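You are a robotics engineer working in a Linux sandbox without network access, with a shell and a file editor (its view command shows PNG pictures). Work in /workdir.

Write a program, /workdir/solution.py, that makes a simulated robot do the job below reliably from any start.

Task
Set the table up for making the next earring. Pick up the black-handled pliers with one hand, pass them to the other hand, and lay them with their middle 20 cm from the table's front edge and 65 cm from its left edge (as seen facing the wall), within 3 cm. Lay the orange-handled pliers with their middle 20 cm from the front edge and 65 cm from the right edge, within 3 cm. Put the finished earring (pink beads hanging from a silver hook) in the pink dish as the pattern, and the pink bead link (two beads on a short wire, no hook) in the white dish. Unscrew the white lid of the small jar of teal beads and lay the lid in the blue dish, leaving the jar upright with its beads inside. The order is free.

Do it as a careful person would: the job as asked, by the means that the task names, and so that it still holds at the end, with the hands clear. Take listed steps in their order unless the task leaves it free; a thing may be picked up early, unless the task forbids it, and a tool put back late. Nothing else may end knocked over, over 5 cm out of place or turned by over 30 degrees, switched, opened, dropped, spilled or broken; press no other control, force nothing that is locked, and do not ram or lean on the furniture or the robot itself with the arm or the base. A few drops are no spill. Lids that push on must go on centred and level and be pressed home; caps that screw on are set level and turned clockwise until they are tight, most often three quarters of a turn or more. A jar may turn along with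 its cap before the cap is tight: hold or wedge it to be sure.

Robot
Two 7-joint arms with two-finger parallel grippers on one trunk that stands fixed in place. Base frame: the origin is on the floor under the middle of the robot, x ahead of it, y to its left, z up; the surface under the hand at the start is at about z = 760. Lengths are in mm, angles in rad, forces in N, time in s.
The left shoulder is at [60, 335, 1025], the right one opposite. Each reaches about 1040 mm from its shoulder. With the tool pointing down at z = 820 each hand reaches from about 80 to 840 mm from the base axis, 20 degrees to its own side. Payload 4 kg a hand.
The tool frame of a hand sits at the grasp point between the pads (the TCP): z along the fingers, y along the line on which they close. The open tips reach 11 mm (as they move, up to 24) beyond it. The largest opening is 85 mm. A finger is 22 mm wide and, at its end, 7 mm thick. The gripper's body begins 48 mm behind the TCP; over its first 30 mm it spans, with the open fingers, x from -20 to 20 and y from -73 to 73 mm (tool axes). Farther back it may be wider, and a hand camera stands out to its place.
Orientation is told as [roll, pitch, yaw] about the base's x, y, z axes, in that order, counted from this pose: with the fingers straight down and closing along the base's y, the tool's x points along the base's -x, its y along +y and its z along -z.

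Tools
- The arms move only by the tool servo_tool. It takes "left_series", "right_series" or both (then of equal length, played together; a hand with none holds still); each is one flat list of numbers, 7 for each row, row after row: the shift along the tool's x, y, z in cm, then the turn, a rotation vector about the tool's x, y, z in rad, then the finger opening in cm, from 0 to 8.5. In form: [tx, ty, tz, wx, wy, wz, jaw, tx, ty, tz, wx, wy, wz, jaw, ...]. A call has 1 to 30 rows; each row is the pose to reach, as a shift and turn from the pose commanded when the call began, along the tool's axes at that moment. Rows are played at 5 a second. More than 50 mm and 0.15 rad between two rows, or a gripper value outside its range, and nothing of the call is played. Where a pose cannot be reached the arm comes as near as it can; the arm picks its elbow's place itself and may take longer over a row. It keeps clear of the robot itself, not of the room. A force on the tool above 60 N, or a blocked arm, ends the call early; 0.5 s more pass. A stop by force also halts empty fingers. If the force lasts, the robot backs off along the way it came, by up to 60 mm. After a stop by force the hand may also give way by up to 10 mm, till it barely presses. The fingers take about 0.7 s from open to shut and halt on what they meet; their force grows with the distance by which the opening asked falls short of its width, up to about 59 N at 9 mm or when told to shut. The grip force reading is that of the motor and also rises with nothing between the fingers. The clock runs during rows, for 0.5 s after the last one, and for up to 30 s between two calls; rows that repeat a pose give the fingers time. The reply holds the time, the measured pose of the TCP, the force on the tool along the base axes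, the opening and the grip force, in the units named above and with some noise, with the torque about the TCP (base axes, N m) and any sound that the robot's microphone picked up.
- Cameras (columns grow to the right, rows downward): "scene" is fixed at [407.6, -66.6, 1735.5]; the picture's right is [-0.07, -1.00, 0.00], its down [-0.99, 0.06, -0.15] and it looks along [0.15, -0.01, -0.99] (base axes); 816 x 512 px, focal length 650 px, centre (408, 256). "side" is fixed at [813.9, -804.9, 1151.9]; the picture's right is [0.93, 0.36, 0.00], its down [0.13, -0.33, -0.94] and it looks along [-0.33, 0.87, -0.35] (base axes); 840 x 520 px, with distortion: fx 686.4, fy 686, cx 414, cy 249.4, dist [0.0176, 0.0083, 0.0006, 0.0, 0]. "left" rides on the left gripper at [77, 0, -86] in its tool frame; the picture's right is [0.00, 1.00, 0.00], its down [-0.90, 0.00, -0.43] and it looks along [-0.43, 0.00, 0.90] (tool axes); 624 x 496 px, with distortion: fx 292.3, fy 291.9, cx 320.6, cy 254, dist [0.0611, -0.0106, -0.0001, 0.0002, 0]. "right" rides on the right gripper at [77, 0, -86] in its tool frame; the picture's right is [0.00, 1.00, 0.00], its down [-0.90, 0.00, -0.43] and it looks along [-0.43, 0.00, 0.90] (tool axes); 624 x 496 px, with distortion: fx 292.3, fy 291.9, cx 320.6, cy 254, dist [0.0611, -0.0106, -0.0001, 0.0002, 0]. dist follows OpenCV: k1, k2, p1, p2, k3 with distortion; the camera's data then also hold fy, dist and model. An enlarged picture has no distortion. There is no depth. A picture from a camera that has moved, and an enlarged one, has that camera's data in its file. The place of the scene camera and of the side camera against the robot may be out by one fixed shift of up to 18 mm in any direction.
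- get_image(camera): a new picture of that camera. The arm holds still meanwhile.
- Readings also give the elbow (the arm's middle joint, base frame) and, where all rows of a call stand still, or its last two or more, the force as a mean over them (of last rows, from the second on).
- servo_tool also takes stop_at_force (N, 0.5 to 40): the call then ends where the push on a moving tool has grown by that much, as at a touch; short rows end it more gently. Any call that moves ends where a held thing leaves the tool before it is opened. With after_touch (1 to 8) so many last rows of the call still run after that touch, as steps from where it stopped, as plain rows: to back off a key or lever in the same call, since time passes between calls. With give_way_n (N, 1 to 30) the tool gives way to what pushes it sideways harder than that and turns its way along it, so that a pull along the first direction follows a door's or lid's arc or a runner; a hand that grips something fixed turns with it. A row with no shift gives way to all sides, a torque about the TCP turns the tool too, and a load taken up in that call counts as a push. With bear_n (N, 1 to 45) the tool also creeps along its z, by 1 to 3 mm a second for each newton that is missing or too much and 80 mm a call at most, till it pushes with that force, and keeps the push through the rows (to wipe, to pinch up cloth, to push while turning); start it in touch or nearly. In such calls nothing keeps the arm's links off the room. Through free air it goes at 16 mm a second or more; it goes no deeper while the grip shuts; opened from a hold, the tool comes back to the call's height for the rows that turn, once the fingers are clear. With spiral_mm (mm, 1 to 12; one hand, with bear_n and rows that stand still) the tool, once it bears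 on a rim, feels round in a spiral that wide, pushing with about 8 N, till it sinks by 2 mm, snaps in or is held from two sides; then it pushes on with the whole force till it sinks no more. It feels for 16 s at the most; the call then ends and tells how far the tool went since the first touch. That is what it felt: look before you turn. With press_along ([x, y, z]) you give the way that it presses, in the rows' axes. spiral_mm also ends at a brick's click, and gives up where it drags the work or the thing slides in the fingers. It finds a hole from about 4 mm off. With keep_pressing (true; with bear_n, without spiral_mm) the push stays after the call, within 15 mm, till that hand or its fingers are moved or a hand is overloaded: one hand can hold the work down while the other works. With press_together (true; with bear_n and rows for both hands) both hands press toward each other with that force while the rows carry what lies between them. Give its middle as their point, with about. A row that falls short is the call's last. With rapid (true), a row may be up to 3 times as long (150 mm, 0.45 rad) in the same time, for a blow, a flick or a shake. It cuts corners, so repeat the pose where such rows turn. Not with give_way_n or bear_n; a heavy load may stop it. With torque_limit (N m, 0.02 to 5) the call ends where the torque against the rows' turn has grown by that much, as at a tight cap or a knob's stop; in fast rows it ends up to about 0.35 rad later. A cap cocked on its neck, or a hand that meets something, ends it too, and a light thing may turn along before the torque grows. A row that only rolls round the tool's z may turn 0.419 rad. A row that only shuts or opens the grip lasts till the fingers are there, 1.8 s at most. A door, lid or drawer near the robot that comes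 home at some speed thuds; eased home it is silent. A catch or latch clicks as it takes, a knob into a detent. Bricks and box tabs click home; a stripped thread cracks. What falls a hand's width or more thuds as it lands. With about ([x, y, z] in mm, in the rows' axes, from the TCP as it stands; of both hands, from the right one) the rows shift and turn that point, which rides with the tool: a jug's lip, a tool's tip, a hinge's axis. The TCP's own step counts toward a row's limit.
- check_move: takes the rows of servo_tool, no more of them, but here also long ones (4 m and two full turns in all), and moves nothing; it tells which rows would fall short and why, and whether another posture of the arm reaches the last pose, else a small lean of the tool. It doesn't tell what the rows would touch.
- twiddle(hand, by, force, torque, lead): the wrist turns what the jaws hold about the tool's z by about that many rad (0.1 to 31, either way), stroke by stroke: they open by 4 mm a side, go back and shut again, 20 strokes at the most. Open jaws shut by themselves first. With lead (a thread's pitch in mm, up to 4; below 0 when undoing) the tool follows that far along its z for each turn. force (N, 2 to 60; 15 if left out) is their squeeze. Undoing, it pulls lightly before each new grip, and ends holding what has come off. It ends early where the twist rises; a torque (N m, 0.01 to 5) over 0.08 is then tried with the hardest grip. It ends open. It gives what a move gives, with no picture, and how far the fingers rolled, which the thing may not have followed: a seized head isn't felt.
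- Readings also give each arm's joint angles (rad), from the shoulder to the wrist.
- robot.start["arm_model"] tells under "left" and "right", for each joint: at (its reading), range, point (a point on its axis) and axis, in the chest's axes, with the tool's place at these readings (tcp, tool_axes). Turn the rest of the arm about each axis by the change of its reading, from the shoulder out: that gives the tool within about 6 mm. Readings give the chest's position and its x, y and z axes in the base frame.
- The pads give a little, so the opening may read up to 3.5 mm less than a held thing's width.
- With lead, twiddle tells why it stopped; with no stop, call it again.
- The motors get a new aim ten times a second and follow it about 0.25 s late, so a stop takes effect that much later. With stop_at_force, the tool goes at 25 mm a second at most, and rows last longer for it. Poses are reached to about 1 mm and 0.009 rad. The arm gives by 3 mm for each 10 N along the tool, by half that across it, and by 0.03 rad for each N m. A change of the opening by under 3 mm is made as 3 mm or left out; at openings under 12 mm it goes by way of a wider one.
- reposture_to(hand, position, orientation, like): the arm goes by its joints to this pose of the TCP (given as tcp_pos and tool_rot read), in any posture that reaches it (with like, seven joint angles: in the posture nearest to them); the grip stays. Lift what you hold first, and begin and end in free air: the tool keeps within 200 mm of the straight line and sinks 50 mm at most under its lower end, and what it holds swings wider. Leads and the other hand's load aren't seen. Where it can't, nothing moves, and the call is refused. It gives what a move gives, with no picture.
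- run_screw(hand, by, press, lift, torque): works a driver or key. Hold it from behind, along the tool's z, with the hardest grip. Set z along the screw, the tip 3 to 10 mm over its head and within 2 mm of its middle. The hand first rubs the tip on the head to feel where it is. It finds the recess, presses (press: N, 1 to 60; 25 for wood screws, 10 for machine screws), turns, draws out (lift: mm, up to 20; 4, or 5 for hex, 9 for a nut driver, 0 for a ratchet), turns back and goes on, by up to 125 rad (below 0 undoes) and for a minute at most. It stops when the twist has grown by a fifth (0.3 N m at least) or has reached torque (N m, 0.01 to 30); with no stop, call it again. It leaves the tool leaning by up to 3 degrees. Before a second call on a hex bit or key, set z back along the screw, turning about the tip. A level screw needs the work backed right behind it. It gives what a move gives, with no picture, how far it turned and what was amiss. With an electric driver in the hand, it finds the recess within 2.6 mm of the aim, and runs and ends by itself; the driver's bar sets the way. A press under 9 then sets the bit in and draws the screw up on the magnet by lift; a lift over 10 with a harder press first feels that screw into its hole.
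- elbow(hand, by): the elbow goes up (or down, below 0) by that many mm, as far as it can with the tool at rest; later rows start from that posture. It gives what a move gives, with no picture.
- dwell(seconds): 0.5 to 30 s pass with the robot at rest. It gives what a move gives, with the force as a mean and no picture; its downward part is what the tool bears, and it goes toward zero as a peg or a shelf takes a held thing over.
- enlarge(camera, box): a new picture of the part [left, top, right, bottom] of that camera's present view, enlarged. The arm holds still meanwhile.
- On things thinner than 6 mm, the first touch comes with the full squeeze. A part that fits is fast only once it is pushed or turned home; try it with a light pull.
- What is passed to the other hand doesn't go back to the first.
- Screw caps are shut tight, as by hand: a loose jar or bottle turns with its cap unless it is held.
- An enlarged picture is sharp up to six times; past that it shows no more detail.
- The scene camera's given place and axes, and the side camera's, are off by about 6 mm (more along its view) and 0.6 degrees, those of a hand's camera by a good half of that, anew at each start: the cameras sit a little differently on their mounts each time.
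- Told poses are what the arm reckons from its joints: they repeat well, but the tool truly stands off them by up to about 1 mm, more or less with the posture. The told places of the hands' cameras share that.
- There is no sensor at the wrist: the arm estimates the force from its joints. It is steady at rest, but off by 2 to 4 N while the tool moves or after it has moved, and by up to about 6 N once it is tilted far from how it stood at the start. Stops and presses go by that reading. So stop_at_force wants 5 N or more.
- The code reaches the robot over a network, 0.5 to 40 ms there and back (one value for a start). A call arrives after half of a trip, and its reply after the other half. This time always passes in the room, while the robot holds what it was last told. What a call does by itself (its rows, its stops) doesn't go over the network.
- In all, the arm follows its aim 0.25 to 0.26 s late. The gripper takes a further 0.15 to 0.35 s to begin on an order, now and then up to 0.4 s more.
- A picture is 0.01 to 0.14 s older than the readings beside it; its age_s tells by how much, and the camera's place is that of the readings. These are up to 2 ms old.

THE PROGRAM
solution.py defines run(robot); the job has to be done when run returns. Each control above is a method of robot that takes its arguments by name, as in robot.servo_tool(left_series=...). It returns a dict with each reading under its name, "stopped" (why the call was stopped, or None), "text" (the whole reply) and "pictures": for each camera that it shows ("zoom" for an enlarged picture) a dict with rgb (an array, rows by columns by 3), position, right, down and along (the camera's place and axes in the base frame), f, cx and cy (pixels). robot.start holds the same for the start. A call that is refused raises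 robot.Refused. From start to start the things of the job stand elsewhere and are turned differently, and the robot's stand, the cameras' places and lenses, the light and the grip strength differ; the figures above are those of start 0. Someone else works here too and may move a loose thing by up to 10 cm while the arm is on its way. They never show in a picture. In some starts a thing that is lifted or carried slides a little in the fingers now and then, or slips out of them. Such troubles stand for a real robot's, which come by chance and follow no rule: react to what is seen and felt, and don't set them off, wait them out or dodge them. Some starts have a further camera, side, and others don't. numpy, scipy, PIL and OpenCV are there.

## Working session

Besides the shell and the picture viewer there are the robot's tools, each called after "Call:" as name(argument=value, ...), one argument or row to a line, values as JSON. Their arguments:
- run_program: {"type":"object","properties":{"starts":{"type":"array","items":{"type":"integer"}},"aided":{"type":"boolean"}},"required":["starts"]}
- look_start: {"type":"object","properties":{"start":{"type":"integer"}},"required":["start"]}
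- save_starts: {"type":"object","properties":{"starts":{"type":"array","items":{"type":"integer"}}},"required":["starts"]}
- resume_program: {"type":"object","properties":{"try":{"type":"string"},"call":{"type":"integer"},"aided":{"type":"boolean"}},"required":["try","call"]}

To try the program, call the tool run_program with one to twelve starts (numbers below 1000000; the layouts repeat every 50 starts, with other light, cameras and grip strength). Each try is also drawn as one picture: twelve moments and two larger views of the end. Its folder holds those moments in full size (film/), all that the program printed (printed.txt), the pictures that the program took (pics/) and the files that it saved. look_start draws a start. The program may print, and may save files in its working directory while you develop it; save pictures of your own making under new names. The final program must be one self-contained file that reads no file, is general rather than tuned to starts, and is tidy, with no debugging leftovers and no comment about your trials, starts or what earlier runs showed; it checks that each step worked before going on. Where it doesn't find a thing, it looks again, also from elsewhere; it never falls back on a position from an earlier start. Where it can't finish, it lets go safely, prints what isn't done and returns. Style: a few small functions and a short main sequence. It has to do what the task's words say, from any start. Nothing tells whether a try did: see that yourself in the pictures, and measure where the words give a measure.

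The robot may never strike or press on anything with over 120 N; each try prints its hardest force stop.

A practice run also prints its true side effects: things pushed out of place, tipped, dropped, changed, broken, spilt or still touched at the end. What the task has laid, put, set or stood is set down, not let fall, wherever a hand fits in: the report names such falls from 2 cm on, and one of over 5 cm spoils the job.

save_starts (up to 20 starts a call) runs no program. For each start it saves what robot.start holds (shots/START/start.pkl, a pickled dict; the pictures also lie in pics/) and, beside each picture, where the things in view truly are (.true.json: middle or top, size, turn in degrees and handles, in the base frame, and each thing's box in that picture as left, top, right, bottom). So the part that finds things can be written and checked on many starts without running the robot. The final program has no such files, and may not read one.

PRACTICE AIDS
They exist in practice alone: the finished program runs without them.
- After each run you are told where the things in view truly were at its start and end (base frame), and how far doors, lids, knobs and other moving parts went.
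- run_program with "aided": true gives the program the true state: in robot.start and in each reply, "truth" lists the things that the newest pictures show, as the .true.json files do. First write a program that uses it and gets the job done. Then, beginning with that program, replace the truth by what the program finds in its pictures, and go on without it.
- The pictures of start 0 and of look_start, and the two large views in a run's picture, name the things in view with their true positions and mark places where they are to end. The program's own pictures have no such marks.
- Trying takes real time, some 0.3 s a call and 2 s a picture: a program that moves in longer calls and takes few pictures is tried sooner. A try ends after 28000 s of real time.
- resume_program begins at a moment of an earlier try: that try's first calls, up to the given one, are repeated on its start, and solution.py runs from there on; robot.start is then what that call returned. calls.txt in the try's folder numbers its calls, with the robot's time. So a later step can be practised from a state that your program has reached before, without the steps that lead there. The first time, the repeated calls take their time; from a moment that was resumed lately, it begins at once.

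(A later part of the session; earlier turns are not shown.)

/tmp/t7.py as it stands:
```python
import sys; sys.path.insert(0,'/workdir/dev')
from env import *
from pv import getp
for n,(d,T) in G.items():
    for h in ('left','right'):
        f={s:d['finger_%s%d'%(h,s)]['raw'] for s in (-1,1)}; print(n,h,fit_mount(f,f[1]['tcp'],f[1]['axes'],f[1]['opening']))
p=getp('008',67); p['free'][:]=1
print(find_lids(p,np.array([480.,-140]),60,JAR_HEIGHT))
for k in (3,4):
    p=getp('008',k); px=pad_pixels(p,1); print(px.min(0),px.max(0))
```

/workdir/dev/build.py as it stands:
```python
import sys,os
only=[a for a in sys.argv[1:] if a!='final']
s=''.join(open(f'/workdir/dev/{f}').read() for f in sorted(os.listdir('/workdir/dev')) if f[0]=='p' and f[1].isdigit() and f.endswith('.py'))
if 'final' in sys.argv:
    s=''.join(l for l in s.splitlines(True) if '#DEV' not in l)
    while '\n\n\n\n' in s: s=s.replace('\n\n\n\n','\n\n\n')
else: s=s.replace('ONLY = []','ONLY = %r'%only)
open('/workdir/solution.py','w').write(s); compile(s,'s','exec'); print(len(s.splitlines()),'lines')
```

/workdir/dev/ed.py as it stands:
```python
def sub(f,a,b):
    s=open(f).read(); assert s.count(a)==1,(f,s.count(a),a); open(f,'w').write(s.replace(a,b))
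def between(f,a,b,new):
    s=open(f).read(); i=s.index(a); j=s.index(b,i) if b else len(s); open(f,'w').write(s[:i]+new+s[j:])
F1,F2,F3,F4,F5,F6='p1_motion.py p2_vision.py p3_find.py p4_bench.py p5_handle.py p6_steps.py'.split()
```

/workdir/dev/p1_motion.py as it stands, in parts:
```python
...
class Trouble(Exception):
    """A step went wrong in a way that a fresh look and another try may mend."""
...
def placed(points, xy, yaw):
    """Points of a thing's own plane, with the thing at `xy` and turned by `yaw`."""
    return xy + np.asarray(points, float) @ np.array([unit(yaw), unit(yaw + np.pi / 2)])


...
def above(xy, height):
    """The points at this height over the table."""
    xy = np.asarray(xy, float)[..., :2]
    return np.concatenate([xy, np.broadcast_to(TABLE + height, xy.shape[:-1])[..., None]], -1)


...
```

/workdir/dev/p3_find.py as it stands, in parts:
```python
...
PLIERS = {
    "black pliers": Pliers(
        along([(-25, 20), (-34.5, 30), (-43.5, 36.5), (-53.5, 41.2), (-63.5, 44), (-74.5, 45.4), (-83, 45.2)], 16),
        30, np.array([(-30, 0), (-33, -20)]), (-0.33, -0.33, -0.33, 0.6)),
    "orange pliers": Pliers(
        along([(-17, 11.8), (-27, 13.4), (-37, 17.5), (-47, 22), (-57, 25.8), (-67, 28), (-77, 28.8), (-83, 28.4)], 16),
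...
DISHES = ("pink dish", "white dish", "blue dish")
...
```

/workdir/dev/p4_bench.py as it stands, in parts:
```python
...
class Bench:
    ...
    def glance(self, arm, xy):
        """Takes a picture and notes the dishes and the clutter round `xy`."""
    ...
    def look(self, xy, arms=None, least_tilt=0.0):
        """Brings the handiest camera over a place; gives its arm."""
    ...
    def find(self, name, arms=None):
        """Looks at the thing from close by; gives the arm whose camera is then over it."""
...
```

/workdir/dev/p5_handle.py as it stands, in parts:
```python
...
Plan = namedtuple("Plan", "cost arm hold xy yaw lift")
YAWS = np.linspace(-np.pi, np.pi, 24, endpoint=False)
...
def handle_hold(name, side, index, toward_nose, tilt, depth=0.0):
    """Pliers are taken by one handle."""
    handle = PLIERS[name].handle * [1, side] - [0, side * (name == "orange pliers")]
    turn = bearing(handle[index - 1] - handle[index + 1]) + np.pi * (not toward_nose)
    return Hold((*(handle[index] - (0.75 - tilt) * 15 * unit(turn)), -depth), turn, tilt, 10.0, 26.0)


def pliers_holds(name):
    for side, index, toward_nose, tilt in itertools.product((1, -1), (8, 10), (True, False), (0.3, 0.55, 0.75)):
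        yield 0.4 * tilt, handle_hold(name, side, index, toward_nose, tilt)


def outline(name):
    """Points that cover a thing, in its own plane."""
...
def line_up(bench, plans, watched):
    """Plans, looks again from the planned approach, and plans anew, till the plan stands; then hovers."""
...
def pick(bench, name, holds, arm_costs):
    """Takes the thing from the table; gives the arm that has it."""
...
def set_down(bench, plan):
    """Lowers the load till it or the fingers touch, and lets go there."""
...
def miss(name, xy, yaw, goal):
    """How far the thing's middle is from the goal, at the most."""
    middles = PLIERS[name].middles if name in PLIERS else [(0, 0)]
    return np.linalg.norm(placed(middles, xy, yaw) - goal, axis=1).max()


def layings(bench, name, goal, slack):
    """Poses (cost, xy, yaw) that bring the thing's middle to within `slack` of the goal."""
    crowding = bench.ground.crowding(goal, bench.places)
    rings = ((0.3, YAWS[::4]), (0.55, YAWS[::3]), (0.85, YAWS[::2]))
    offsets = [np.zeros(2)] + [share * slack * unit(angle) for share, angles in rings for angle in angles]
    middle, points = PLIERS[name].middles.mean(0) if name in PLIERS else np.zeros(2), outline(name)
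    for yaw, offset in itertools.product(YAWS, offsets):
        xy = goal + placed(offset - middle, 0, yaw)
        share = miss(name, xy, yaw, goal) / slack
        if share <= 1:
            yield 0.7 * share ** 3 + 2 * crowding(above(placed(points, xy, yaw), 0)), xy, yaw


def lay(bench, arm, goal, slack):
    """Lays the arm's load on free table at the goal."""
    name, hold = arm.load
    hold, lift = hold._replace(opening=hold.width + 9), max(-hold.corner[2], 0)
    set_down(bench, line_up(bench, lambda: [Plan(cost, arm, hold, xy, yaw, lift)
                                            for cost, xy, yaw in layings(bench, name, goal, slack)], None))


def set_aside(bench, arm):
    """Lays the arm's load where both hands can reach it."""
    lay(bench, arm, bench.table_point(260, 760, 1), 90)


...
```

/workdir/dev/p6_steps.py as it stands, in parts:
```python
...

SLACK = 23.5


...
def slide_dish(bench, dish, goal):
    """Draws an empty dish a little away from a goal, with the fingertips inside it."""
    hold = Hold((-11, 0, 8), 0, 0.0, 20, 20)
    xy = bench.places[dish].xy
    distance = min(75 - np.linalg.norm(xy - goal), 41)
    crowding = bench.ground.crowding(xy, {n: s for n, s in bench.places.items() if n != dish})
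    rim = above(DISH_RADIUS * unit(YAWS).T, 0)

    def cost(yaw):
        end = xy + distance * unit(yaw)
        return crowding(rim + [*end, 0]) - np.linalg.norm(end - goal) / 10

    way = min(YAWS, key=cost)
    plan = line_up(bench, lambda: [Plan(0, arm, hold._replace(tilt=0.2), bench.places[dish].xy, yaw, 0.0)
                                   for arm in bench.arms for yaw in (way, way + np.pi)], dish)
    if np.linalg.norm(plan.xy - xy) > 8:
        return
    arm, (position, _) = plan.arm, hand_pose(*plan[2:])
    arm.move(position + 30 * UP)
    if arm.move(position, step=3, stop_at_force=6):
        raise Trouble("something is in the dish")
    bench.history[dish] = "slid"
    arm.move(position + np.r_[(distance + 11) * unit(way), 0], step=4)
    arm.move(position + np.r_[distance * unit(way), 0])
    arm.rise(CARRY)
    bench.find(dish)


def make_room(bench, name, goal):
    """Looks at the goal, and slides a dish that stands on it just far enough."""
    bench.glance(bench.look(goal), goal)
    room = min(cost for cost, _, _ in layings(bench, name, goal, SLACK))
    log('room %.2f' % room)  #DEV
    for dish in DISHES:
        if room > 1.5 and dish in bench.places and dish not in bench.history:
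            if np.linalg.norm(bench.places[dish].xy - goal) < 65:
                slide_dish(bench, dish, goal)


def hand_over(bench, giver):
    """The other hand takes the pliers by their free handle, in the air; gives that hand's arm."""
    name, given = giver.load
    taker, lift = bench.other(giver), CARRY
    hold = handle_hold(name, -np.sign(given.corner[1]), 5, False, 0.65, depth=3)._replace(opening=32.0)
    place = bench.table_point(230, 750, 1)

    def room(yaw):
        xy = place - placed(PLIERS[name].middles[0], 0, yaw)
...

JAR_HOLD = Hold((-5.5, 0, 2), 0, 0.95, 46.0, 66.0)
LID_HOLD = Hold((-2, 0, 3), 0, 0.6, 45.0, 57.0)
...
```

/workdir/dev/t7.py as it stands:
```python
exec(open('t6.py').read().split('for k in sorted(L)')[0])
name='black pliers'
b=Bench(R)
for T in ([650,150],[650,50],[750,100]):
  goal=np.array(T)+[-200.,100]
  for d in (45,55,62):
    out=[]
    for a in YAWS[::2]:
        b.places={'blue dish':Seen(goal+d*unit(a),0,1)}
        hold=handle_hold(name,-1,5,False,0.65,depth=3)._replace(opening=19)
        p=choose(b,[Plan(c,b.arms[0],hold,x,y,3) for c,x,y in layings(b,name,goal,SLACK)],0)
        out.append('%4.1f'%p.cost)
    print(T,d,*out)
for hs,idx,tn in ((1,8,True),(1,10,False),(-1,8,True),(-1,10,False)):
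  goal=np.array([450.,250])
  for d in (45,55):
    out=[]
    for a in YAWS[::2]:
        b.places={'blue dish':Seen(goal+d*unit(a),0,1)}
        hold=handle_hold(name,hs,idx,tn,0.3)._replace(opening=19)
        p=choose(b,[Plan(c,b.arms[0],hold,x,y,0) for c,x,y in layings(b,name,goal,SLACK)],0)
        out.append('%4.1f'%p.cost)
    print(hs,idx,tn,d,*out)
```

```bash
cd /workdir/dev; cat > e2.py <<'E'
from ed import *
between(F5,'def layings','def set_aside','''def layings(bench, name, goal, slack):
    """Poses (cost, xy, yaw) that bring the thing's middle to within `slack` of the goal."""
    crowding = bench.ground.crowding(goal, bench.places)
    middle, points = PLIERS[name].middles.mean(0) if name in PLIERS else np.zeros(2), outline(name)
    for yaw, *offset in itertools.product(YAWS, *[np.linspace(-slack, slack, 11)] * 2):
        xy = goal + placed(offset - middle, 0, yaw)
        share = miss(name, xy, yaw, goal) / slack
        if share <= 1:
            yield 0.7 * share ** 3 + 2 * crowding(above(placed(points, xy, yaw), 0)), xy, yaw


def lay(bench, arm, goal, slack, dearest=np.inf):
    """Lays the arm's load on free table at the goal."""
    name, hold = arm.load
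    hold, lift = hold._replace(opening=hold.width + 9), max(-hold.corner[2], 0)
    plan = line_up(bench, lambda: [Plan(cost, arm, hold, xy, yaw, lift)
                                   for cost, xy, yaw in layings(bench, name, goal, slack)], None)
    if plan.cost > dearest:
        raise Trouble("with this hold there is no room for the hand")
    set_down(bench, plan)


''')
sub(F6,"distance = min(75 - np.linalg.norm(xy - goal), 41)","distance = min(DISH_CLEARANCE + 5 - np.linalg.norm(xy - goal), 44)")
sub(F6,"SLACK = 23.5\n","SLACK, DISH_CLEARANCE = 24.0, 65.0\n")
between(F6,"def make_room","def hand_over",'''def make_room(bench, goal):
    """Looks at the goal, and slides a dish that stands on it just far enough."""
    bench.glance(bench.look(goal), goal)
    for dish in DISHES:
        if dish in bench.places and dish not in bench.history:
            if np.linalg.norm(bench.places[dish].xy - goal) < DISH_CLEARANCE:
                slide_dish(bench, dish, goal)


''')
between(F6,"    make_room(bench, name, goal)","JAR_HOLD = ",'''    make_room(bench, goal)
    bench.find(name)
    if passing and not taker:
        holds = [(0, handle_hold(name, handle, index, True, 0.75)) for handle in (1, -1) for index in (11, 12)]
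        giver = pick(bench, name, holds, {bench.arms[1]: 0, bench.arms[0]: 1})
        lay(bench, hand_over(bench, giver), goal, SLACK, dearest=4.2)
    else:
        arms = [taker] if passing else bench.arms
        arm = pick(bench, name, list(pliers_holds(name)), {arm: 0.2 * (arm.side != side) for arm in arms})
        bench.history[name] = arm
        lay(bench, arm, goal, SLACK)
    return False


''')
E
python e2.py; python build.py; sed -i 's/for d in (45,55,62)/for d in (52,58,65)/; s/for d in (45,55)/for d in (48,52)/; s/(\[650,150\],\[650,50\],\[750,100\])/([650,150],)/' t7.py; time python t7.py
```

```text
1332 lines
[650, 150] 52  3.9  3.6  4.2  5.5  3.8  3.6  3.9  3.4  7.0  8.3  6.6  3.4
[650, 150] 58  1.5  1.6  1.8  5.1  1.8  1.7  1.5  1.4  3.1  3.4  5.0  1.4
[650, 150] 65  0.9  1.0  1.2  1.2  1.3  1.0  0.9  0.8  1.4  1.3  1.2  0.8
1 8 True 48  1.6  1.4  1.3  1.2  8.3  8.3  8.3  1.3  1.4  1.6  1.8  1.7
1 8 True 52  1.2  1.2  1.1  1.0  7.1  7.3  1.3  1.1  1.2  1.3  1.5  1.5
1 10 False 48  1.2  1.3  1.4  1.5  1.7  1.7  1.5  1.3  1.2  8.2  8.2  1.1
1 10 False 52  0.8  1.0  1.1  1.3  1.5  1.5  1.1  1.1  1.0  8.2  2.5  0.9
-1 8 True 48  1.6  1.5  8.3  8.3  8.3  1.4  1.5  1.7  1.8  2.0  1.9  1.7
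-1 8 True 52  1.5  1.4  7.0  8.3  6.6  1.2  1.3  1.5  1.6  1.8  1.8  1.6
-1 10 False 48  1.3  1.4  1.5  1.8  1.7  1.5  1.3  1.2  1.2  8.2  8.2  1.2
-1 10 False 52  0.9  1.1  1.3  1.5  1.4  1.2  1.0  1.0  0.9  8.2  3.0  1.0
real	1m40.544s
user	1m39.272s
sys	0m1.431s
```

Call:
run_program(
  starts=[0,1,7,16,19,23,2,14,24,17],
)

```text
start 0: the program ran to its end; ended at 377 s after 276 calls; force stops 0; side effects: none; picture: runs/014_start0/film.png
truly, at the start (base frame, mm): flat-nose pliers middle [839.0, -14.0, 765.0], turned -90.0 degrees; work table top [750.0, 50.0, 760.0], turned -90.0 degrees; round-nose pliers middle [638.0, -45.0, 766.0], turned -90.0 degrees; sorting dish middle [711.0, -134.0, 772.0], turned -82.0 degrees; bead link middle [794.0, 146.0, 763.0], turned 114.0 degrees; sorting dish middle [580.0, -321.0, 772.0], turned 155.0 degrees; teal bead jar middle [580.0, -190.0, 789.0], turned -90.0 degrees; sorting dish middle [546.0, 108.0, 772.0], turned -179.0 degrees; jar lid middle [580.0, -190.0, 815.0], turned -90.0 degrees; round-nose pliers handle middle [612.0, -49.0, 766.0], turned to -0.0 degrees (shut 0.0, open 15.0); ear hook middle [720.0, 69.0, 761.0], turned -166.0 degrees; bead drop middle [732.0, 255.0, 763.0], turned to -101.7 degrees (shut -125.0, open 125.0); brass bangle middle [720.0, -370.0, 762.0], turned -90.0 degrees; sponge middle [680.0, -480.0, 776.0]; steel bangle middle [750.0, -285.0, 762.0], turned -90.0 degrees; flat-nose pliers handle middle [834.0, 25.0, 764.0], turned to -0.0 degrees (shut 0.0, open 24.0)
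truly, at the end (base frame, mm): flat-nose pliers middle [567.0, 157.0, 765.0], turned -40.0 degrees; work table top [750.0, 50.0, 760.0], turned -90.0 degrees; round-nose pliers middle [558.0, -53.0, 766.0], turned -132.0 degrees; sorting dish middle [711.0, -134.0, 772.0], turned -82.0 degrees; bead link middle [579.0, -320.0, 767.0], turned 43.0 degrees; sorting dish middle [581.0, -321.0, 772.0], turned 154.0 degrees; teal bead jar middle [578.0, -188.0, 789.0], turned -69.0 degrees; sorting dish middle [525.0, 88.0, 772.0], turned -176.0 degrees; kitchen scale tare button middle [624.0, 615.0, 779.0], slid to -0.0 (shut 0.0, open 2.0); sponge middle [680.0, -480.0, 776.0]; water jug middle [730.0, -625.0, 832.0], turned -70.0 degrees; kitchen scale middle [710.0, 670.0, 769.0], turned -90.0 degrees; brass bangle middle [720.0, -370.0, 762.0], turned -90.0 degrees
truly, parts that move: round-nose pliers handle turns from 0 (shut) to 15 (open) degrees: -0 at the start, -0 to -0 on the way, -0 at the end; bead drop turns from -125 (shut) to 125 (open) degrees: -101.7 at the start, -101.7 to -15 on the way, -20.6 at the end; flat-nose pliers handle turns from 0 (shut) to 24 (open) degrees: -0 at the start, -0 to 0.4 on the way, -0 at the end; kitchen scale tare button slides from 0 (shut) to 2 (open) mm: -0 at the start, -0 to -0 on the way, -0 at the end; cleaner start key slides from 0 (shut) to 2 (open) mm: -0 at the start, -0 to -0 on the way, -0 at the end; pin end turns from 0 (shut) to 85 (open) degrees: -0 at the start, -0 to -0 on the way, 0 at the end; pin end turns from 0 (shut) to 85 (open) degrees: 40 at the start, 40 to 40 on the way, 40 at the end; pin end turns from 0 (shut) to 85 (open) degrees: -0 at the start, -0 to -0 on the way, -0 at the end

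start 1: the program ran to its end; ended at 392 s after 284 calls; force stops 0; side effects: none; picture: runs/014_start1/film.png
truly, at the start (base frame, mm): flat-nose pliers middle [739.0, 86.0, 765.0], turned -90.0 degrees; work table top [650.0, 150.0, 760.0], turned -90.0 degrees; round-nose pliers middle [658.0, 74.0, 766.0], turned -90.0 degrees; sorting dish middle [521.0, -198.0, 772.0], turned 88.0 degrees; bead link middle [694.0, 246.0, 763.0], turned 114.0 degrees; sorting dish middle [573.0, -14.0, 772.0], turned 175.0 degrees; teal bead jar middle [480.0, -90.0, 789.0], turned -90.0 degrees; sorting dish middle [435.0, 249.0, 772.0], turned -96.0 degrees; jar lid middle [480.0, -90.0, 815.0], turned -90.0 degrees; ear hook middle [605.0, 226.0, 761.0], turned -29.0 degrees; ear hook middle [620.0, 169.0, 761.0], turned -166.0 degrees; ear hook middle [592.0, 305.0, 761.0], turned -35.0 degrees; round-nose pliers handle middle [632.0, 70.0, 766.0], turned to -0.0 degrees (shut 0.0, open 15.0); head pin middle [572.0, 364.0, 761.0], turned 164.0 degrees; head pin middle [589.0, 363.0, 761.0], turned -178.0 degrees; flat-nose pliers handle middle [734.0, 125.0, 764.0], turned to -0.0 degrees (shut 0.0, open 24.0)
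truly, at the end (base frame, mm): flat-nose pliers middle [457.0, 268.0, 765.0], turned 127.0 degrees; work table top [650.0, 150.0, 760.0], turned -90.0 degrees; round-nose pliers middle [457.0, 50.0, 766.0], turned -100.0 degrees; sorting dish middle [521.0, -198.0, 772.0], turned 88.0 degrees; bead link middle [572.0, -14.0, 767.0], turned 29.0 degrees; sorting dish middle [573.0, -14.0, 772.0], turned 175.0 degrees; teal bead jar middle [482.0, -91.0, 789.0], turned -89.0 degrees; sorting dish middle [395.0, 236.0, 772.0], turned -98.0 degrees; water jug middle [630.0, -525.0, 832.0], turned -70.0 degrees; kitchen scale tare button middle [524.0, 715.0, 779.0], slid to -0.0 (shut 0.0, open 2.0); sponge middle [580.0, -380.0, 776.0]; kitchen scale middle [610.0, 770.0, 769.0], turned -90.0 degrees; bead drop middle [517.0, -213.0, 767.0], turned to -3.4 degrees (shut -125.0, open 125.0); brass bangle middle [620.0, -270.0, 762.0], turned -90.0 degrees; cleaner start key middle [786.0, -416.0, 802.0], slid to -0.0 (shut 0.0, open 2.0); jar lid middle [396.0, 233.0, 770.0], turned 167.0 degrees
truly, parts that move: round-nose pliers handle turns from 0 (shut) to 15 (open) degrees: -0 at the start, -0 to -0 on the way, -0 at the end; flat-nose pliers handle turns from 0 (shut) to 24 (open) degrees: -0 at the start, -0 to -0 on the way, -0 at the end; kitchen scale tare button slides from 0 (shut) to 2 (open) mm: -0 at the start, -0 to -0 on the way, -0 at the end; cleaner start key slides from 0 (shut) to 2 (open) mm: -0 at the start, -0 to -0 on the way, -0 at the end; cleaner time key slides from 0 (shut) to 2 (open) mm: -0 at the start, -0 to -0 on the way, -0 at the end; bead drop turns from -125 (shut) to 125 (open) degrees: -101.7 at the start, -101.7 to -3.4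 on the way, -3.4 at the end
solution.py:572: RuntimeWarning: Degrees of freedom <= 0 for slice
  spread, axes = np.linalg.eigh(np.cov(cells.T))
  c *= np.true_divide(1, fact)
  c *= np.true_divide(1, fact)

start 7: the program ran to its end; ended at 1329 s after 1182 calls; force stops 0; side effects: none; picture: runs/014_start7/film.png
truly, at the start (base frame, mm): flat-nose pliers middle [739.0, 86.0, 765.0], turned -90.0 degrees; work table top [650.0, 150.0, 760.0], turned -90.0 degrees; round-nose pliers middle [662.0, 32.0, 766.0], turned -90.0 degrees; bead earring middle [910.0, 265.0, 761.0], turned -48.0 degrees; sorting dish middle [710.0, -110.0, 772.0], turned -90.0 degrees; bead link middle [694.0, 246.0, 763.0], turned 114.0 degrees; sorting dish middle [438.0, -184.0, 772.0], turned 7.0 degrees; teal bead jar middle [480.0, -90.0, 789.0], turned -90.0 degrees; sorting dish middle [453.0, 181.0, 772.0], turned -7.0 degrees; jar lid middle [480.0, -90.0, 815.0], turned -90.0 degrees; steel bangle middle [650.0, -185.0, 762.0], turned -90.0 degrees; brass bangle middle [620.0, -270.0, 762.0], turned -90.0 degrees; sponge middle [580.0, -380.0, 776.0]; gift box lid middle [770.0, -210.0, 781.0], turned -90.0 degrees; round-nose pliers handle middle [636.0, 28.0, 766.0], turned to -0.0 degrees (shut 0.0, open 15.0); ear hook middle [605.0, 226.0, 761.0], turned -29.0 degrees
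truly, at the end (base frame, mm): flat-nose pliers middle [439.0, 253.0, 765.0], turned -160.0 degrees; work table top [650.0, 150.0, 760.0], turned -90.0 degrees; round-nose pliers middle [458.0, 49.0, 766.0], turned -103.0 degrees; bead earring middle [703.0, -430.0, 761.0], turned 114.0 degrees; sorting dish middle [714.0, -111.0, 772.0], turned -89.0 degrees; bead link middle [436.0, -187.0, 767.0], turned 61.0 degrees; sorting dish middle [437.0, -186.0, 772.0], turned 7.0 degrees; teal bead jar middle [479.0, -91.0, 789.0], turned -90.0 degrees; sorting dish middle [450.0, 180.0, 772.0], turned -7.0 degrees; water jug middle [630.0, -525.0, 832.0], turned -70.0 degrees; kitchen scale tare button middle [524.0, 715.0, 779.0], slid to -0.0 (shut 0.0, open 2.0); sponge middle [580.0, -380.0, 776.0]; head pin middle [572.0, 364.0, 761.0], turned 164.0 degrees; head pin middle [576.0, 363.0, 761.0], turned 169.0 degrees; head pin middle [581.0, 363.0, 761.0], turned 174.0 degrees; head pin middle [585.0, 366.0, 761.0], turned 178.0 degrees
truly, parts that move: round-nose pliers handle turns from 0 (shut) to 15 (open) degrees: -0 at the start, -0 to -0 on the way, -0 at the end; kitchen scale tare button slides from 0 (shut) to 2 (open) mm: -0 at the start, -0 to -0 on the way, -0 at the end; cleaner start key slides from 0 (shut) to 2 (open) mm: -0 at the start, -0 to -0 on the way, -0 at the end; bead drop turns from -125 (shut) to 125 (open) degrees: -101.7 at the start, -125 to -6.2 on the way, -6.2 at the end; pin end turns from 0 (shut) to 85 (open) degrees: 0 at the start, 0 to 0 on the way, 0 at the end; pin end turns from 0 (shut) to 85 (open) degrees: 0 at the start, 0 to 0 on the way, 0 at the end; pin end turns from 0 (shut) to 85 (open) degrees: 0 at the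 start, 0 to 0 on the way, 0 at the end; pin end turns from 0 (shut) to 85 (open) degrees: 0 at the start, 0 to 0 on the way, 0 at the end
solution.py:572: RuntimeWarning: Degrees of freedom <= 0 for slice
  spread, axes = np.linalg.eigh(np.cov(cells.T))
  c *= np.true_divide(1, fact)
  c *= np.true_divide(1, fact)
trouble: the earring was not found
trouble: the earring was not found
trouble: the earring was not found
trouble: the earring was not found
trouble: the earring was not found
trouble: the earring was not found
trouble: the earring was not found
trouble: the earring was not found
trouble: the earring was not found
trouble: the earring was not found
trouble: the earring was not found
trouble: the earring was not found
trouble: the earring was not found
trouble: stopped in row 3 (left hand): the held thing left the tool; 
Not done: put the earring in the pink dish

start 16: the program ran to its end; ended at 408 s after 306 calls; force stops 0; side effects: none; picture: runs/014_start16/film.png
truly, at the start (base frame, mm): flat-nose pliers middle [839.0, 86.0, 765.0], turned -90.0 degrees; work table top [750.0, 150.0, 760.0], turned -90.0 degrees; round-nose pliers middle [712.0, 65.0, 766.0], turned -90.0 degrees; bead earring middle [934.0, 108.0, 761.0], turned -169.0 degrees; sorting dish middle [717.0, -95.0, 772.0], turned -86.0 degrees; bead link middle [794.0, 246.0, 763.0], turned 114.0 degrees; sorting dish middle [554.0, -172.0, 772.0], turned -89.0 degrees; teal bead jar middle [580.0, -90.0, 789.0], turned -90.0 degrees; sorting dish middle [509.0, 313.0, 772.0], turned -119.0 degrees; jar lid middle [580.0, -90.0, 815.0], turned -90.0 degrees; ear hook middle [692.0, 305.0, 761.0], turned -35.0 degrees; head pin middle [668.0, 364.0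, 761.0], turned 160.0 degrees; head pin middle [672.0, 364.0, 761.0], turned 164.0 degrees; head pin middle [676.0, 363.0, 761.0], turned 169.0 degrees; head pin middle [681.0, 364.0, 761.0], turned 174.0 degrees; ear hook middle [705.0, 226.0, 761.0], turned -29.0 degrees
truly, at the end (base frame, mm): flat-nose pliers middle [569.0, 256.0, 765.0], turned 65.0 degrees; work table top [750.0, 150.0, 760.0], turned -90.0 degrees; round-nose pliers middle [557.0, 55.0, 766.0], turned -57.0 degrees; bead earring middle [705.0, -94.0, 765.0], turned 139.0 degrees; sorting dish middle [718.0, -95.0, 772.0], turned -85.0 degrees; bead link middle [554.0, -175.0, 767.0], turned 14.0 degrees; sorting dish middle [555.0, -172.0, 772.0], turned -89.0 degrees; teal bead jar middle [581.0, -94.0, 789.0], turned -91.0 degrees; sorting dish middle [508.0, 311.0, 772.0], turned -118.0 degrees; water jug middle [730.0, -525.0, 832.0], turned -70.0 degrees; sponge middle [680.0, -380.0, 776.0]; jar lid middle [508.0, 311.0, 770.0], turned -163.0 degrees; head pin middle [668.0, 364.0, 761.0], turned 160.0 degrees; head pin middle [672.0, 364.0, 761.0], turned 164.0 degrees; head pin middle [676.0, 363.0, 761.0], turned 169.0 degrees; head pin middle [681.0, 364.0, 761.0], turned 174.0 degrees
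truly, parts that move: kitchen scale tare button slides from 0 (shut) to 2 (open) mm: -0 at the start, -0 to -0 on the way, -0 at the end; cleaner start key slides from 0 (shut) to 2 (open) mm: -0 at the start, -0 to -0 on the way, -0 at the end; flat-nose pliers handle turns from 0 (shut) to 24 (open) degrees: -0 at the start, -0 to 0.2 on the way, -0 at the end; bead drop turns from -125 (shut) to 125 (open) degrees: -101.7 at the start, -125 to -101.7 on the way, -125 at the end; round-nose pliers handle turns from 0 (shut) to 15 (open) degrees: -0 at the start, -0 to -0 on the way, -0 at the end
trouble: the fingers closed on nothing
trouble: the hand fell short

start 19: the program ran to its end; ended at 391 s after 286 calls; force stops 0; side effects: none; picture: runs/014_start19/film.png
truly, at the start (base frame, mm): flat-nose pliers middle [739.0, 36.0, 765.0], turned -90.0 degrees; work table top [650.0, 100.0, 760.0], turned -90.0 degrees; round-nose pliers middle [570.0, -17.0, 766.0], turned -90.0 degrees; sorting dish middle [889.0, -283.0, 772.0], turned -7.0 degrees; bead link middle [694.0, 196.0, 763.0], turned 114.0 degrees; sorting dish middle [600.0, -150.0, 772.0], turned -90.0 degrees; teal bead jar middle [480.0, -140.0, 789.0], turned -90.0 degrees; sorting dish middle [469.0, 191.0, 772.0], turned 95.0 degrees; jar lid middle [480.0, -140.0, 815.0], turned -90.0 degrees; steel bangle middle [650.0, -235.0, 762.0], turned -90.0 degrees; round-nose pliers handle middle [544.0, -21.0, 766.0], turned to -0.0 degrees (shut 0.0, open 15.0); brass bangle middle [620.0, -320.0, 762.0], turned -90.0 degrees; ear hook middle [605.0, 176.0, 761.0], turned -29.0 degrees; ear hook middle [621.0, 150.0, 761.0], turned -5.0 degrees; ear hook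 middle [620.0, 145.0, 761.0], turned -92.0 degrees; ear hook middle [621.0, 119.0, 761.0], turned 9.0 degrees
truly, at the end (base frame, mm): flat-nose pliers middle [428.0, 191.0, 765.0], turned -114.0 degrees; work table top [650.0, 100.0, 760.0], turned -90.0 degrees; round-nose pliers middle [459.0, 1.0, 766.0], turned -73.0 degrees; sorting dish middle [889.0, -282.0, 772.0], turned -7.0 degrees; bead link middle [602.0, -150.0, 767.0], turned 29.0 degrees; sorting dish middle [600.0, -150.0, 772.0], turned -90.0 degrees; teal bead jar middle [480.0, -139.0, 789.0], turned -90.0 degrees; sorting dish middle [490.0, 158.0, 772.0], turned 90.0 degrees; kitchen scale tare button middle [524.0, 665.0, 779.0], slid to -0.0 (shut 0.0, open 2.0); water jug middle [630.0, -575.0, 832.0], turned -70.0 degrees; sponge middle [580.0, -430.0, 776.0]; kitchen scale middle [610.0, 720.0, 769.0], turned -90.0 degrees; brass bangle middle [620.0, -320.0, 762.0], turned -90.0 degrees; head pin middle [568.0, 314.0, 761.0], turned 160.0 degrees; head pin middle [572.0, 314.0, 761.0], turned 164.0 degrees; steel bangle middle [650.0, -235.0, 762.0], turned -90.0 degrees
truly, parts that move: round-nose pliers handle turns from 0 (shut) to 15 (open) degrees: -0 at the start, -0 to 0.1 on the way, -0 at the end; kitchen scale tare button slides from 0 (shut) to 2 (open) mm: -0 at the start, -0 to -0 on the way, -0 at the end; cleaner time key slides from 0 (shut) to 2 (open) mm: -0 at the start, -0 to -0 on the way, -0 at the end; cleaner start key slides from 0 (shut) to 2 (open) mm: -0 at the start, -0 to -0 on the way, -0 at the end; flat-nose pliers handle turns from 0 (shut) to 24 (open) degrees: -0 at the start, -0 to -0 on the way, -0 at the end; bead drop turns from -125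 (shut) to 125 (open) degrees: -101.7 at the start, -125 to -101.7 on the way, -123.9 at the end; pin end turns from 0 (shut) to 85 (open) degrees: -0 at the start, -0 to -0 on the way, -0 at the end; cleaner lid turns from 0 (shut) to 100 (open) degrees: -0 at the start, -0 to -0 on the way, -0 at the end

start 23: the program ran to its end; ended at 354 s after 265 calls; force stops 0; side effects: none; picture: runs/014_start23/film.png
truly, at the start (base frame, mm): flat-nose pliers middle [789.0, 36.0, 765.0], turned -90.0 degrees; work table top [700.0, 100.0, 760.0], turned -90.0 degrees; round-nose pliers middle [635.0, 24.0, 766.0], turned -90.0 degrees; bead earring middle [934.0, 48.0, 761.0], turned -174.0 degrees; sorting dish middle [760.0, -160.0, 772.0], turned -90.0 degrees; bead link middle [744.0, 196.0, 763.0], turned 114.0 degrees; sorting dish middle [618.0, -133.0, 772.0], turned -173.0 degrees; teal bead jar middle [530.0, -140.0, 789.0], turned -90.0 degrees; sorting dish middle [514.0, 90.0, 772.0], turned 93.0 degrees; jar lid middle [530.0, -140.0, 815.0], turned -90.0 degrees; brass bangle middle [670.0, -320.0, 762.0], turned -90.0 degrees; sponge middle [630.0, -430.0, 776.0]; steel bangle middle [700.0, -235.0, 762.0], turned -90.0 degrees; ear hook middle [655.0, 176.0, 761.0], turned -29.0 degrees; ear hook middle [643.0, 255.0, 761.0], turned -35.0 degrees; round-nose pliers handle middle [609.0, 20.0, 766.0], turned to -0.0 degrees (shut 0.0, open 15.0)
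truly, at the end (base frame, mm): flat-nose pliers middle [500.0, 209.0, 765.0], turned 82.0 degrees; work table top [700.0, 100.0, 760.0], turned -90.0 degrees; round-nose pliers middle [505.0, -2.0, 766.0], turned -146.0 degrees; bead earring middle [766.0, -156.0, 765.0], turned 31.0 degrees; sorting dish middle [760.0, -160.0, 772.0], turned -90.0 degrees; bead link middle [616.0, -133.0, 767.0], turned 57.0 degrees; sorting dish middle [618.0, -133.0, 772.0], turned -173.0 degrees; teal bead jar middle [531.0, -139.0, 789.0], turned -90.0 degrees; sorting dish middle [513.0, 91.0, 772.0], turned 94.0 degrees; sponge middle [630.0, -430.0, 776.0]; water jug middle [680.0, -575.0, 832.0], turned -70.0 degrees; brass bangle middle [670.0, -320.0, 762.0], turned -90.0 degrees
truly, parts that move: round-nose pliers handle turns from 0 (shut) to 15 (open) degrees: -0 at the start, -0 to -0 on the way, -0 at the end; kitchen scale tare button slides from 0 (shut) to 2 (open) mm: -0 at the start, -0 to -0 on the way, -0 at the end; cleaner start key slides from 0 (shut) to 2 (open) mm: -0 at the start, -0 to -0 on the way, -0 at the end; flat-nose pliers handle turns from 0 (shut) to 24 (open) degrees: -0 at the start, -0 to -0 on the way, -0 at the end; bead drop turns from -125 (shut) to 125 (open) degrees: -101.7 at the start, -101.7 to 12.3 on the way, -3.3 at the end; top right findings cabinet drawer slides from 0 (shut) to 117 (open) mm: 0 at the start, 0 to 0 on the way, 0 at the end; middle right findings cabinet drawer slides from 0 (shut) to 117 (open) mm: 0 at the start, 0 to 0 on the way, 0 at the end; top middle findings cabinet drawer slides from 0 (shut) to 117 (open) mm: 0 at the start, 0 to 0 on the way, 0 at the end

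start 2: the program ran to its end; ended at 401 s after 288 calls; force stops 0; side effects: none; picture: runs/014_start2/film.png
truly, at the start (base frame, mm): flat-nose pliers middle [739.0, -14.0, 765.0], turned -90.0 degrees; work table top [650.0, 50.0, 760.0], turned -90.0 degrees; round-nose pliers middle [557.0, -52.0, 766.0], turned -90.0 degrees; sorting dish middle [512.0, -313.0, 772.0], turned 108.0 degrees; bead link middle [694.0, 146.0, 763.0], turned 114.0 degrees; sorting dish middle [632.0, -64.0, 772.0], turned 172.0 degrees; teal bead jar middle [480.0, -190.0, 789.0], turned -90.0 degrees; sorting dish middle [524.0, 77.0, 772.0], turned 8.0 degrees; ear hook middle [593.0, 205.0, 761.0], turned -35.0 degrees; jar lid middle [480.0, -190.0, 815.0], turned -90.0 degrees; ear hook middle [605.0, 126.0, 761.0], turned -29.0 degrees; ear hook middle [633.0, 187.0, 761.0], turned -151.0 degrees; ear hook middle [637.0, 191.0, 761.0], turned -1.0 degrees; ear hook middle [621.0, 100.0, 761.0], turned -5.0 degrees; ear hook middle [620.0, 95.0, 761.0], turned -92.0 degrees; ear hook middle [621.0, 69.0, 761.0], turned 9.0 degrees
truly, at the end (base frame, mm): flat-nose pliers middle [462.0, 145.0, 765.0], turned -38.0 degrees; work table top [650.0, 50.0, 760.0], turned -90.0 degrees; round-nose pliers middle [459.0, -49.0, 766.0], turned -88.0 degrees; bead earring middle [502.0, -315.0, 765.0], turned 168.0 degrees; sorting dish middle [512.0, -313.0, 772.0], turned 107.0 degrees; bead link middle [632.0, -62.0, 767.0], turned 32.0 degrees; sorting dish middle [632.0, -64.0, 772.0], turned 172.0 degrees; teal bead jar middle [480.0, -187.0, 789.0], turned -90.0 degrees; sorting dish middle [523.0, 77.0, 772.0], turned 8.0 degrees; sponge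 middle [580.0, -480.0, 776.0]; water jug middle [630.0, -625.0, 832.0], turned -70.0 degrees; bead drop middle [514.0, -314.0, 767.0], turned to -122.5 degrees (shut -125.0, open 125.0); brass bangle middle [620.0, -370.0, 762.0], turned -90.0 degrees; steel bangle middle [650.0, -285.0, 762.0], turned -90.0 degrees; cleaner time key middle [786.0, -444.0, 802.0], slid to -0.0 (shut 0.0, open 2.0); cleaner start key middle [786.0, -516.0, 802.0], slid to -0.0 (shut 0.0, open 2.0)
truly, parts that move: round-nose pliers handle turns from 0 (shut) to 15 (open) degrees: -0 at the start, -0 to -0 on the way, -0 at the end; cleaner time key slides from 0 (shut) to 2 (open) mm: -0 at the start, -0 to -0 on the way, -0 at the end; kitchen scale tare button slides from 0 (shut) to 2 (open) mm: -0 at the start, -0 to -0 on the way, -0 at the end; cleaner start key slides from 0 (shut) to 2 (open) mm: -0 at the start, -0 to -0 on the way, -0 at the end; pin end turns from 0 (shut) to 85 (open) degrees: -0 at the start, -0 to -0 on the way, 0 at the end; flat-nose pliers handle turns from 0 (shut) to 24 (open) degrees: -0 at the start, -0 to -0 on the way, -0 at the end; bead drop turns from -125 (shut) to 125 (open) degrees: -101.7 at the start, -125 to -99.1 on the way, -122.5 at the end; phone side button slides from 0 (shut) to 1 (open) mm: -0 at the start, -0 to -0 on the way, -0 at the end
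trouble: the fingers closed on nothing

start 14: the program ran to its end; ended at 379 s after 287 calls; force stops 0; side effects: none; picture: runs/014_start14/film.png
truly, at the start (base frame, mm): flat-nose pliers middle [739.0, 36.0, 765.0], turned -90.0 degrees; work table top [650.0, 100.0, 760.0], turned -90.0 degrees; round-nose pliers middle [551.0, -14.0, 766.0], turned -90.0 degrees; sorting dish middle [710.0, -160.0, 772.0], turned -90.0 degrees; bead link middle [694.0, 196.0, 763.0], turned 114.0 degrees; sorting dish middle [473.0, -289.0, 772.0], turned 153.0 degrees; teal bead jar middle [480.0, -140.0, 789.0], turned -90.0 degrees; sorting dish middle [454.0, 260.0, 772.0], turned 53.0 degrees; jar lid middle [480.0, -140.0, 815.0], turned -90.0 degrees; ear hook middle [592.0, 255.0, 761.0], turned -35.0 degrees; ear hook middle [605.0, 176.0, 761.0], turned -29.0 degrees; head pin middle [568.0, 314.0, 761.0], turned 160.0 degrees; head pin middle [572.0, 314.0, 761.0], turned 164.0 degrees; head pin middle [576.0, 313.0, 761.0], turned 169.0 degrees; head pin middle [581.0, 314.0, 761.0], turned 174.0 degrees; round-nose pliers handle middle [525.0, -18.0, 766.0], turned to -0.0 degrees (shut 0.0, open 15.0)
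truly, at the end (base frame, mm): flat-nose pliers middle [451.0, 210.0, 765.0], turned 83.0 degrees; work table top [650.0, 100.0, 760.0], turned -90.0 degrees; round-nose pliers middle [456.0, -3.0, 766.0], turned -100.0 degrees; sorting dish middle [710.0, -160.0, 772.0], turned -90.0 degrees; bead link middle [473.0, -288.0, 767.0], turned 50.0 degrees; sorting dish middle [473.0, -289.0, 772.0], turned 153.0 degrees; teal bead jar middle [482.0, -139.0, 789.0], turned -90.0 degrees; sorting dish middle [391.0, 290.0, 772.0], turned 62.0 degrees; water jug middle [630.0, -575.0, 832.0], turned -70.0 degrees; sponge middle [580.0, -430.0, 776.0]; kitchen scale middle [610.0, 720.0, 769.0], turned -90.0 degrees; brass bangle middle [620.0, -320.0, 762.0], turned -90.0 degrees; jar lid middle [391.0, 289.0, 770.0], turned -9.0 degrees; head pin middle [568.0, 314.0, 761.0], turned 160.0 degrees; head pin middle [572.0, 314.0, 761.0], turned 164.0 degrees; head pin middle [576.0, 313.0, 761.0], turned 169.0 degrees
truly, parts that move: round-nose pliers handle turns from 0 (shut) to 15 (open) degrees: -0 at the start, -0 to -0 on the way, -0 at the end; kitchen scale tare button slides from 0 (shut) to 2 (open) mm: -0 at the start, -0 to -0 on the way, -0 at the end; cleaner start key slides from 0 (shut) to 2 (open) mm: -0 at the start, -0 to -0 on the way, -0 at the end; bead drop turns from -125 (shut) to 125 (open) degrees: -101.7 at the start, -125 to -100.7 on the way, -124.2 at the end; hook eye turns from 0 (shut) to 70 (open) degrees: -0 at the start, -0 to -0 on the way, -0 at the end; hook eye turns from 0 (shut) to 70 (open) degrees: -0 at the start, -0 to -0 on the way, -0 at the end; hook eye turns from 0 (shut) to 70 (open) degrees: -0 at the start, -0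 to -0 on the way, -0 at the end; pin end turns from 0 (shut) to 85 (open) degrees: -0 at the start, -0 to -0 on the way, -0 at the end

start 24: the program ran to its end; ended at 410 s after 301 calls; force stops 0; side effects: none; picture: runs/014_start24/film.png
truly, at the start (base frame, mm): flat-nose pliers middle [839.0, -14.0, 765.0], turned -90.0 degrees; work table top [750.0, 50.0, 760.0], turned -90.0 degrees; round-nose pliers middle [738.0, -22.0, 766.0], turned -90.0 degrees; bead earring middle [650.0, -121.0, 761.0], turned 127.0 degrees; sorting dish middle [729.0, -191.0, 772.0], turned -23.0 degrees; bead link middle [794.0, 146.0, 763.0], turned 114.0 degrees; sorting dish middle [605.0, -321.0, 772.0], turned 142.0 degrees; teal bead jar middle [580.0, -190.0, 789.0], turned -90.0 degrees; sorting dish middle [556.0, 175.0, 772.0], turned 113.0 degrees; jar lid middle [580.0, -190.0, 815.0], turned -90.0 degrees; bead drop middle [663.0, -126.0, 763.0], turned to -101.7 degrees (shut -125.0, open 125.0); brass bangle middle [720.0, -370.0, 762.0], turned -90.0 degrees; sponge middle [680.0, -480.0, 776.0]; steel bangle middle [750.0, -285.0, 762.0], turned -90.0 degrees; round-nose pliers handle middle [712.0, -26.0, 766.0], turned to -0.0 degrees (shut 0.0, open 15.0)
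truly, at the end (base frame, mm): flat-nose pliers middle [543.0, 124.0, 765.0], turned -100.0 degrees; work table top [750.0, 50.0, 760.0], turned -90.0 degrees; round-nose pliers middle [553.0, -57.0, 766.0], turned -148.0 degrees; bead earring middle [720.0, -197.0, 765.0], turned -180.0 degrees; sorting dish middle [729.0, -191.0, 772.0], turned -23.0 degrees; bead link middle [604.0, -318.0, 767.0], turned 26.0 degrees; sorting dish middle [605.0, -321.0, 772.0], turned 142.0 degrees; teal bead jar middle [579.0, -188.0, 789.0], turned -75.0 degrees; sorting dish middle [564.0, 210.0, 772.0], turned 111.0 degrees; sponge middle [680.0, -480.0, 776.0]; water jug middle [730.0, -625.0, 832.0], turned -70.0 degrees; kitchen scale middle [710.0, 670.0, 769.0], turned -90.0 degrees; brass bangle middle [720.0, -370.0, 762.0], turned -90.0 degrees
truly, parts that move: bead drop turns from -125 (shut) to 125 (open) degrees: -101.7 at the start, -125 to -100.1 on the way, -122 at the end; round-nose pliers handle turns from 0 (shut) to 15 (open) degrees: -0 at the start, -0 to -0 on the way, -0 at the end; kitchen scale tare button slides from 0 (shut) to 2 (open) mm: -0 at the start, -0 to -0 on the way, -0 at the end; cleaner start key slides from 0 (shut) to 2 (open) mm: -0 at the start, -0 to -0 on the way, -0 at the end; flat-nose pliers handle turns from 0 (shut) to 24 (open) degrees: -0 at the start, -0 to -0 on the way, -0 at the end; pin end turns from 0 (shut) to 85 (open) degrees: -0 at the start, -0 to -0 on the way, -0 at the end; pin end turns from 0 (shut) to 85 (open) degrees: 0 at the start, 0 to 0 on the way, 0 at the end; pin end turns from 0 (shut) to 85 (open) degrees: 0 at the start, 0 to 0 on the way, 0 at the end
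trouble: stopped in row 4 (right hand): the held thing left the tool;

start 17: the program ran to its end; ended at 412 s after 299 calls; force stops 0; side effects: none; picture: runs/014_start17/film.png
truly, at the start (base frame, mm): flat-nose pliers middle [739.0, 36.0, 765.0], turned -90.0 degrees; work table top [650.0, 100.0, 760.0], turned -90.0 degrees; round-nose pliers middle [557.0, 20.0, 766.0], turned -90.0 degrees; sorting dish middle [710.0, -160.0, 772.0], turned -90.0 degrees; bead link middle [694.0, 196.0, 763.0], turned 114.0 degrees; sorting dish middle [512.0, -247.0, 772.0], turned 130.0 degrees; teal bead jar middle [480.0, -140.0, 789.0], turned -90.0 degrees; sorting dish middle [446.0, -24.0, 772.0], turned 131.0 degrees; jar lid middle [480.0, -140.0, 815.0], turned -90.0 degrees; steel bangle middle [650.0, -235.0, 762.0], turned -90.0 degrees; brass bangle middle [620.0, -320.0, 762.0], turned -90.0 degrees; round-nose pliers handle middle [531.0, 16.0, 766.0], turned to -0.0 degrees (shut 0.0, open 15.0); sponge middle [580.0, -430.0, 776.0]; ear hook middle [605.0, 176.0, 761.0], turned -29.0 degrees; ear hook middle [621.0, 119.0, 761.0], turned 9.0 degrees; ear hook middle [620.0, 145.0, 761.0], turned -92.0 degrees
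truly, at the end (base frame, mm): flat-nose pliers middle [452.0, 215.0, 765.0], turned 78.0 degrees; work table top [650.0, 100.0, 760.0], turned -90.0 degrees; round-nose pliers middle [448.0, -1.0, 766.0], turned 166.0 degrees; sorting dish middle [710.0, -160.0, 772.0], turned -90.0 degrees; bead link middle [514.0, -245.0, 767.0], turned 44.0 degrees; sorting dish middle [512.0, -247.0, 772.0], turned 130.0 degrees; teal bead jar middle [480.0, -139.0, 789.0], turned -90.0 degrees; sorting dish middle [434.0, -61.0, 772.0], turned 137.0 degrees; kitchen scale tare button middle [524.0, 665.0, 779.0], slid to -0.0 (shut 0.0, open 2.0); water jug middle [630.0, -575.0, 832.0], turned -70.0 degrees; sponge middle [580.0, -430.0, 776.0]; kitchen scale middle [610.0, 720.0, 769.0], turned -90.0 degrees; brass bangle middle [620.0, -320.0, 762.0], turned -90.0 degrees; steel bangle middle [650.0, -235.0, 762.0], turned -90.0 degrees; teardrop pendant mould middle [750.0, 630.0, 764.0], turned -90.0 degrees; cleaner start key middle [786.0, -466.0, 802.0], slid to -0.0 (shut 0.0, open 2.0)
truly, parts that move: round-nose pliers handle turns from 0 (shut) to 15 (open) degrees: -0 at the start, -0 to -0 on the way, -0 at the end; kitchen scale tare button slides from 0 (shut) to 2 (open) mm: -0 at the start, -0 to -0 on the way, -0 at the end; cleaner time key slides from 0 (shut) to 2 (open) mm: -0 at the start, -0 to -0 on the way, -0 at the end; cleaner start key slides from 0 (shut) to 2 (open) mm: -0 at the start, -0 to -0 on the way, -0 at the end; bead drop turns from -125 (shut) to 125 (open) degrees: -101.7 at the start, -125 to -101.3 on the way, -121.8 at the end; flat-nose pliers handle turns from 0 (shut) to 24 (open) degrees: -0 at the start, -0 to -0 on the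 way, -0 at the end; pin end turns from 0 (shut) to 85 (open) degrees: 0 at the start, 0 to 0 on the way, 0 at the end
trouble: the fingers closed on nothing
```

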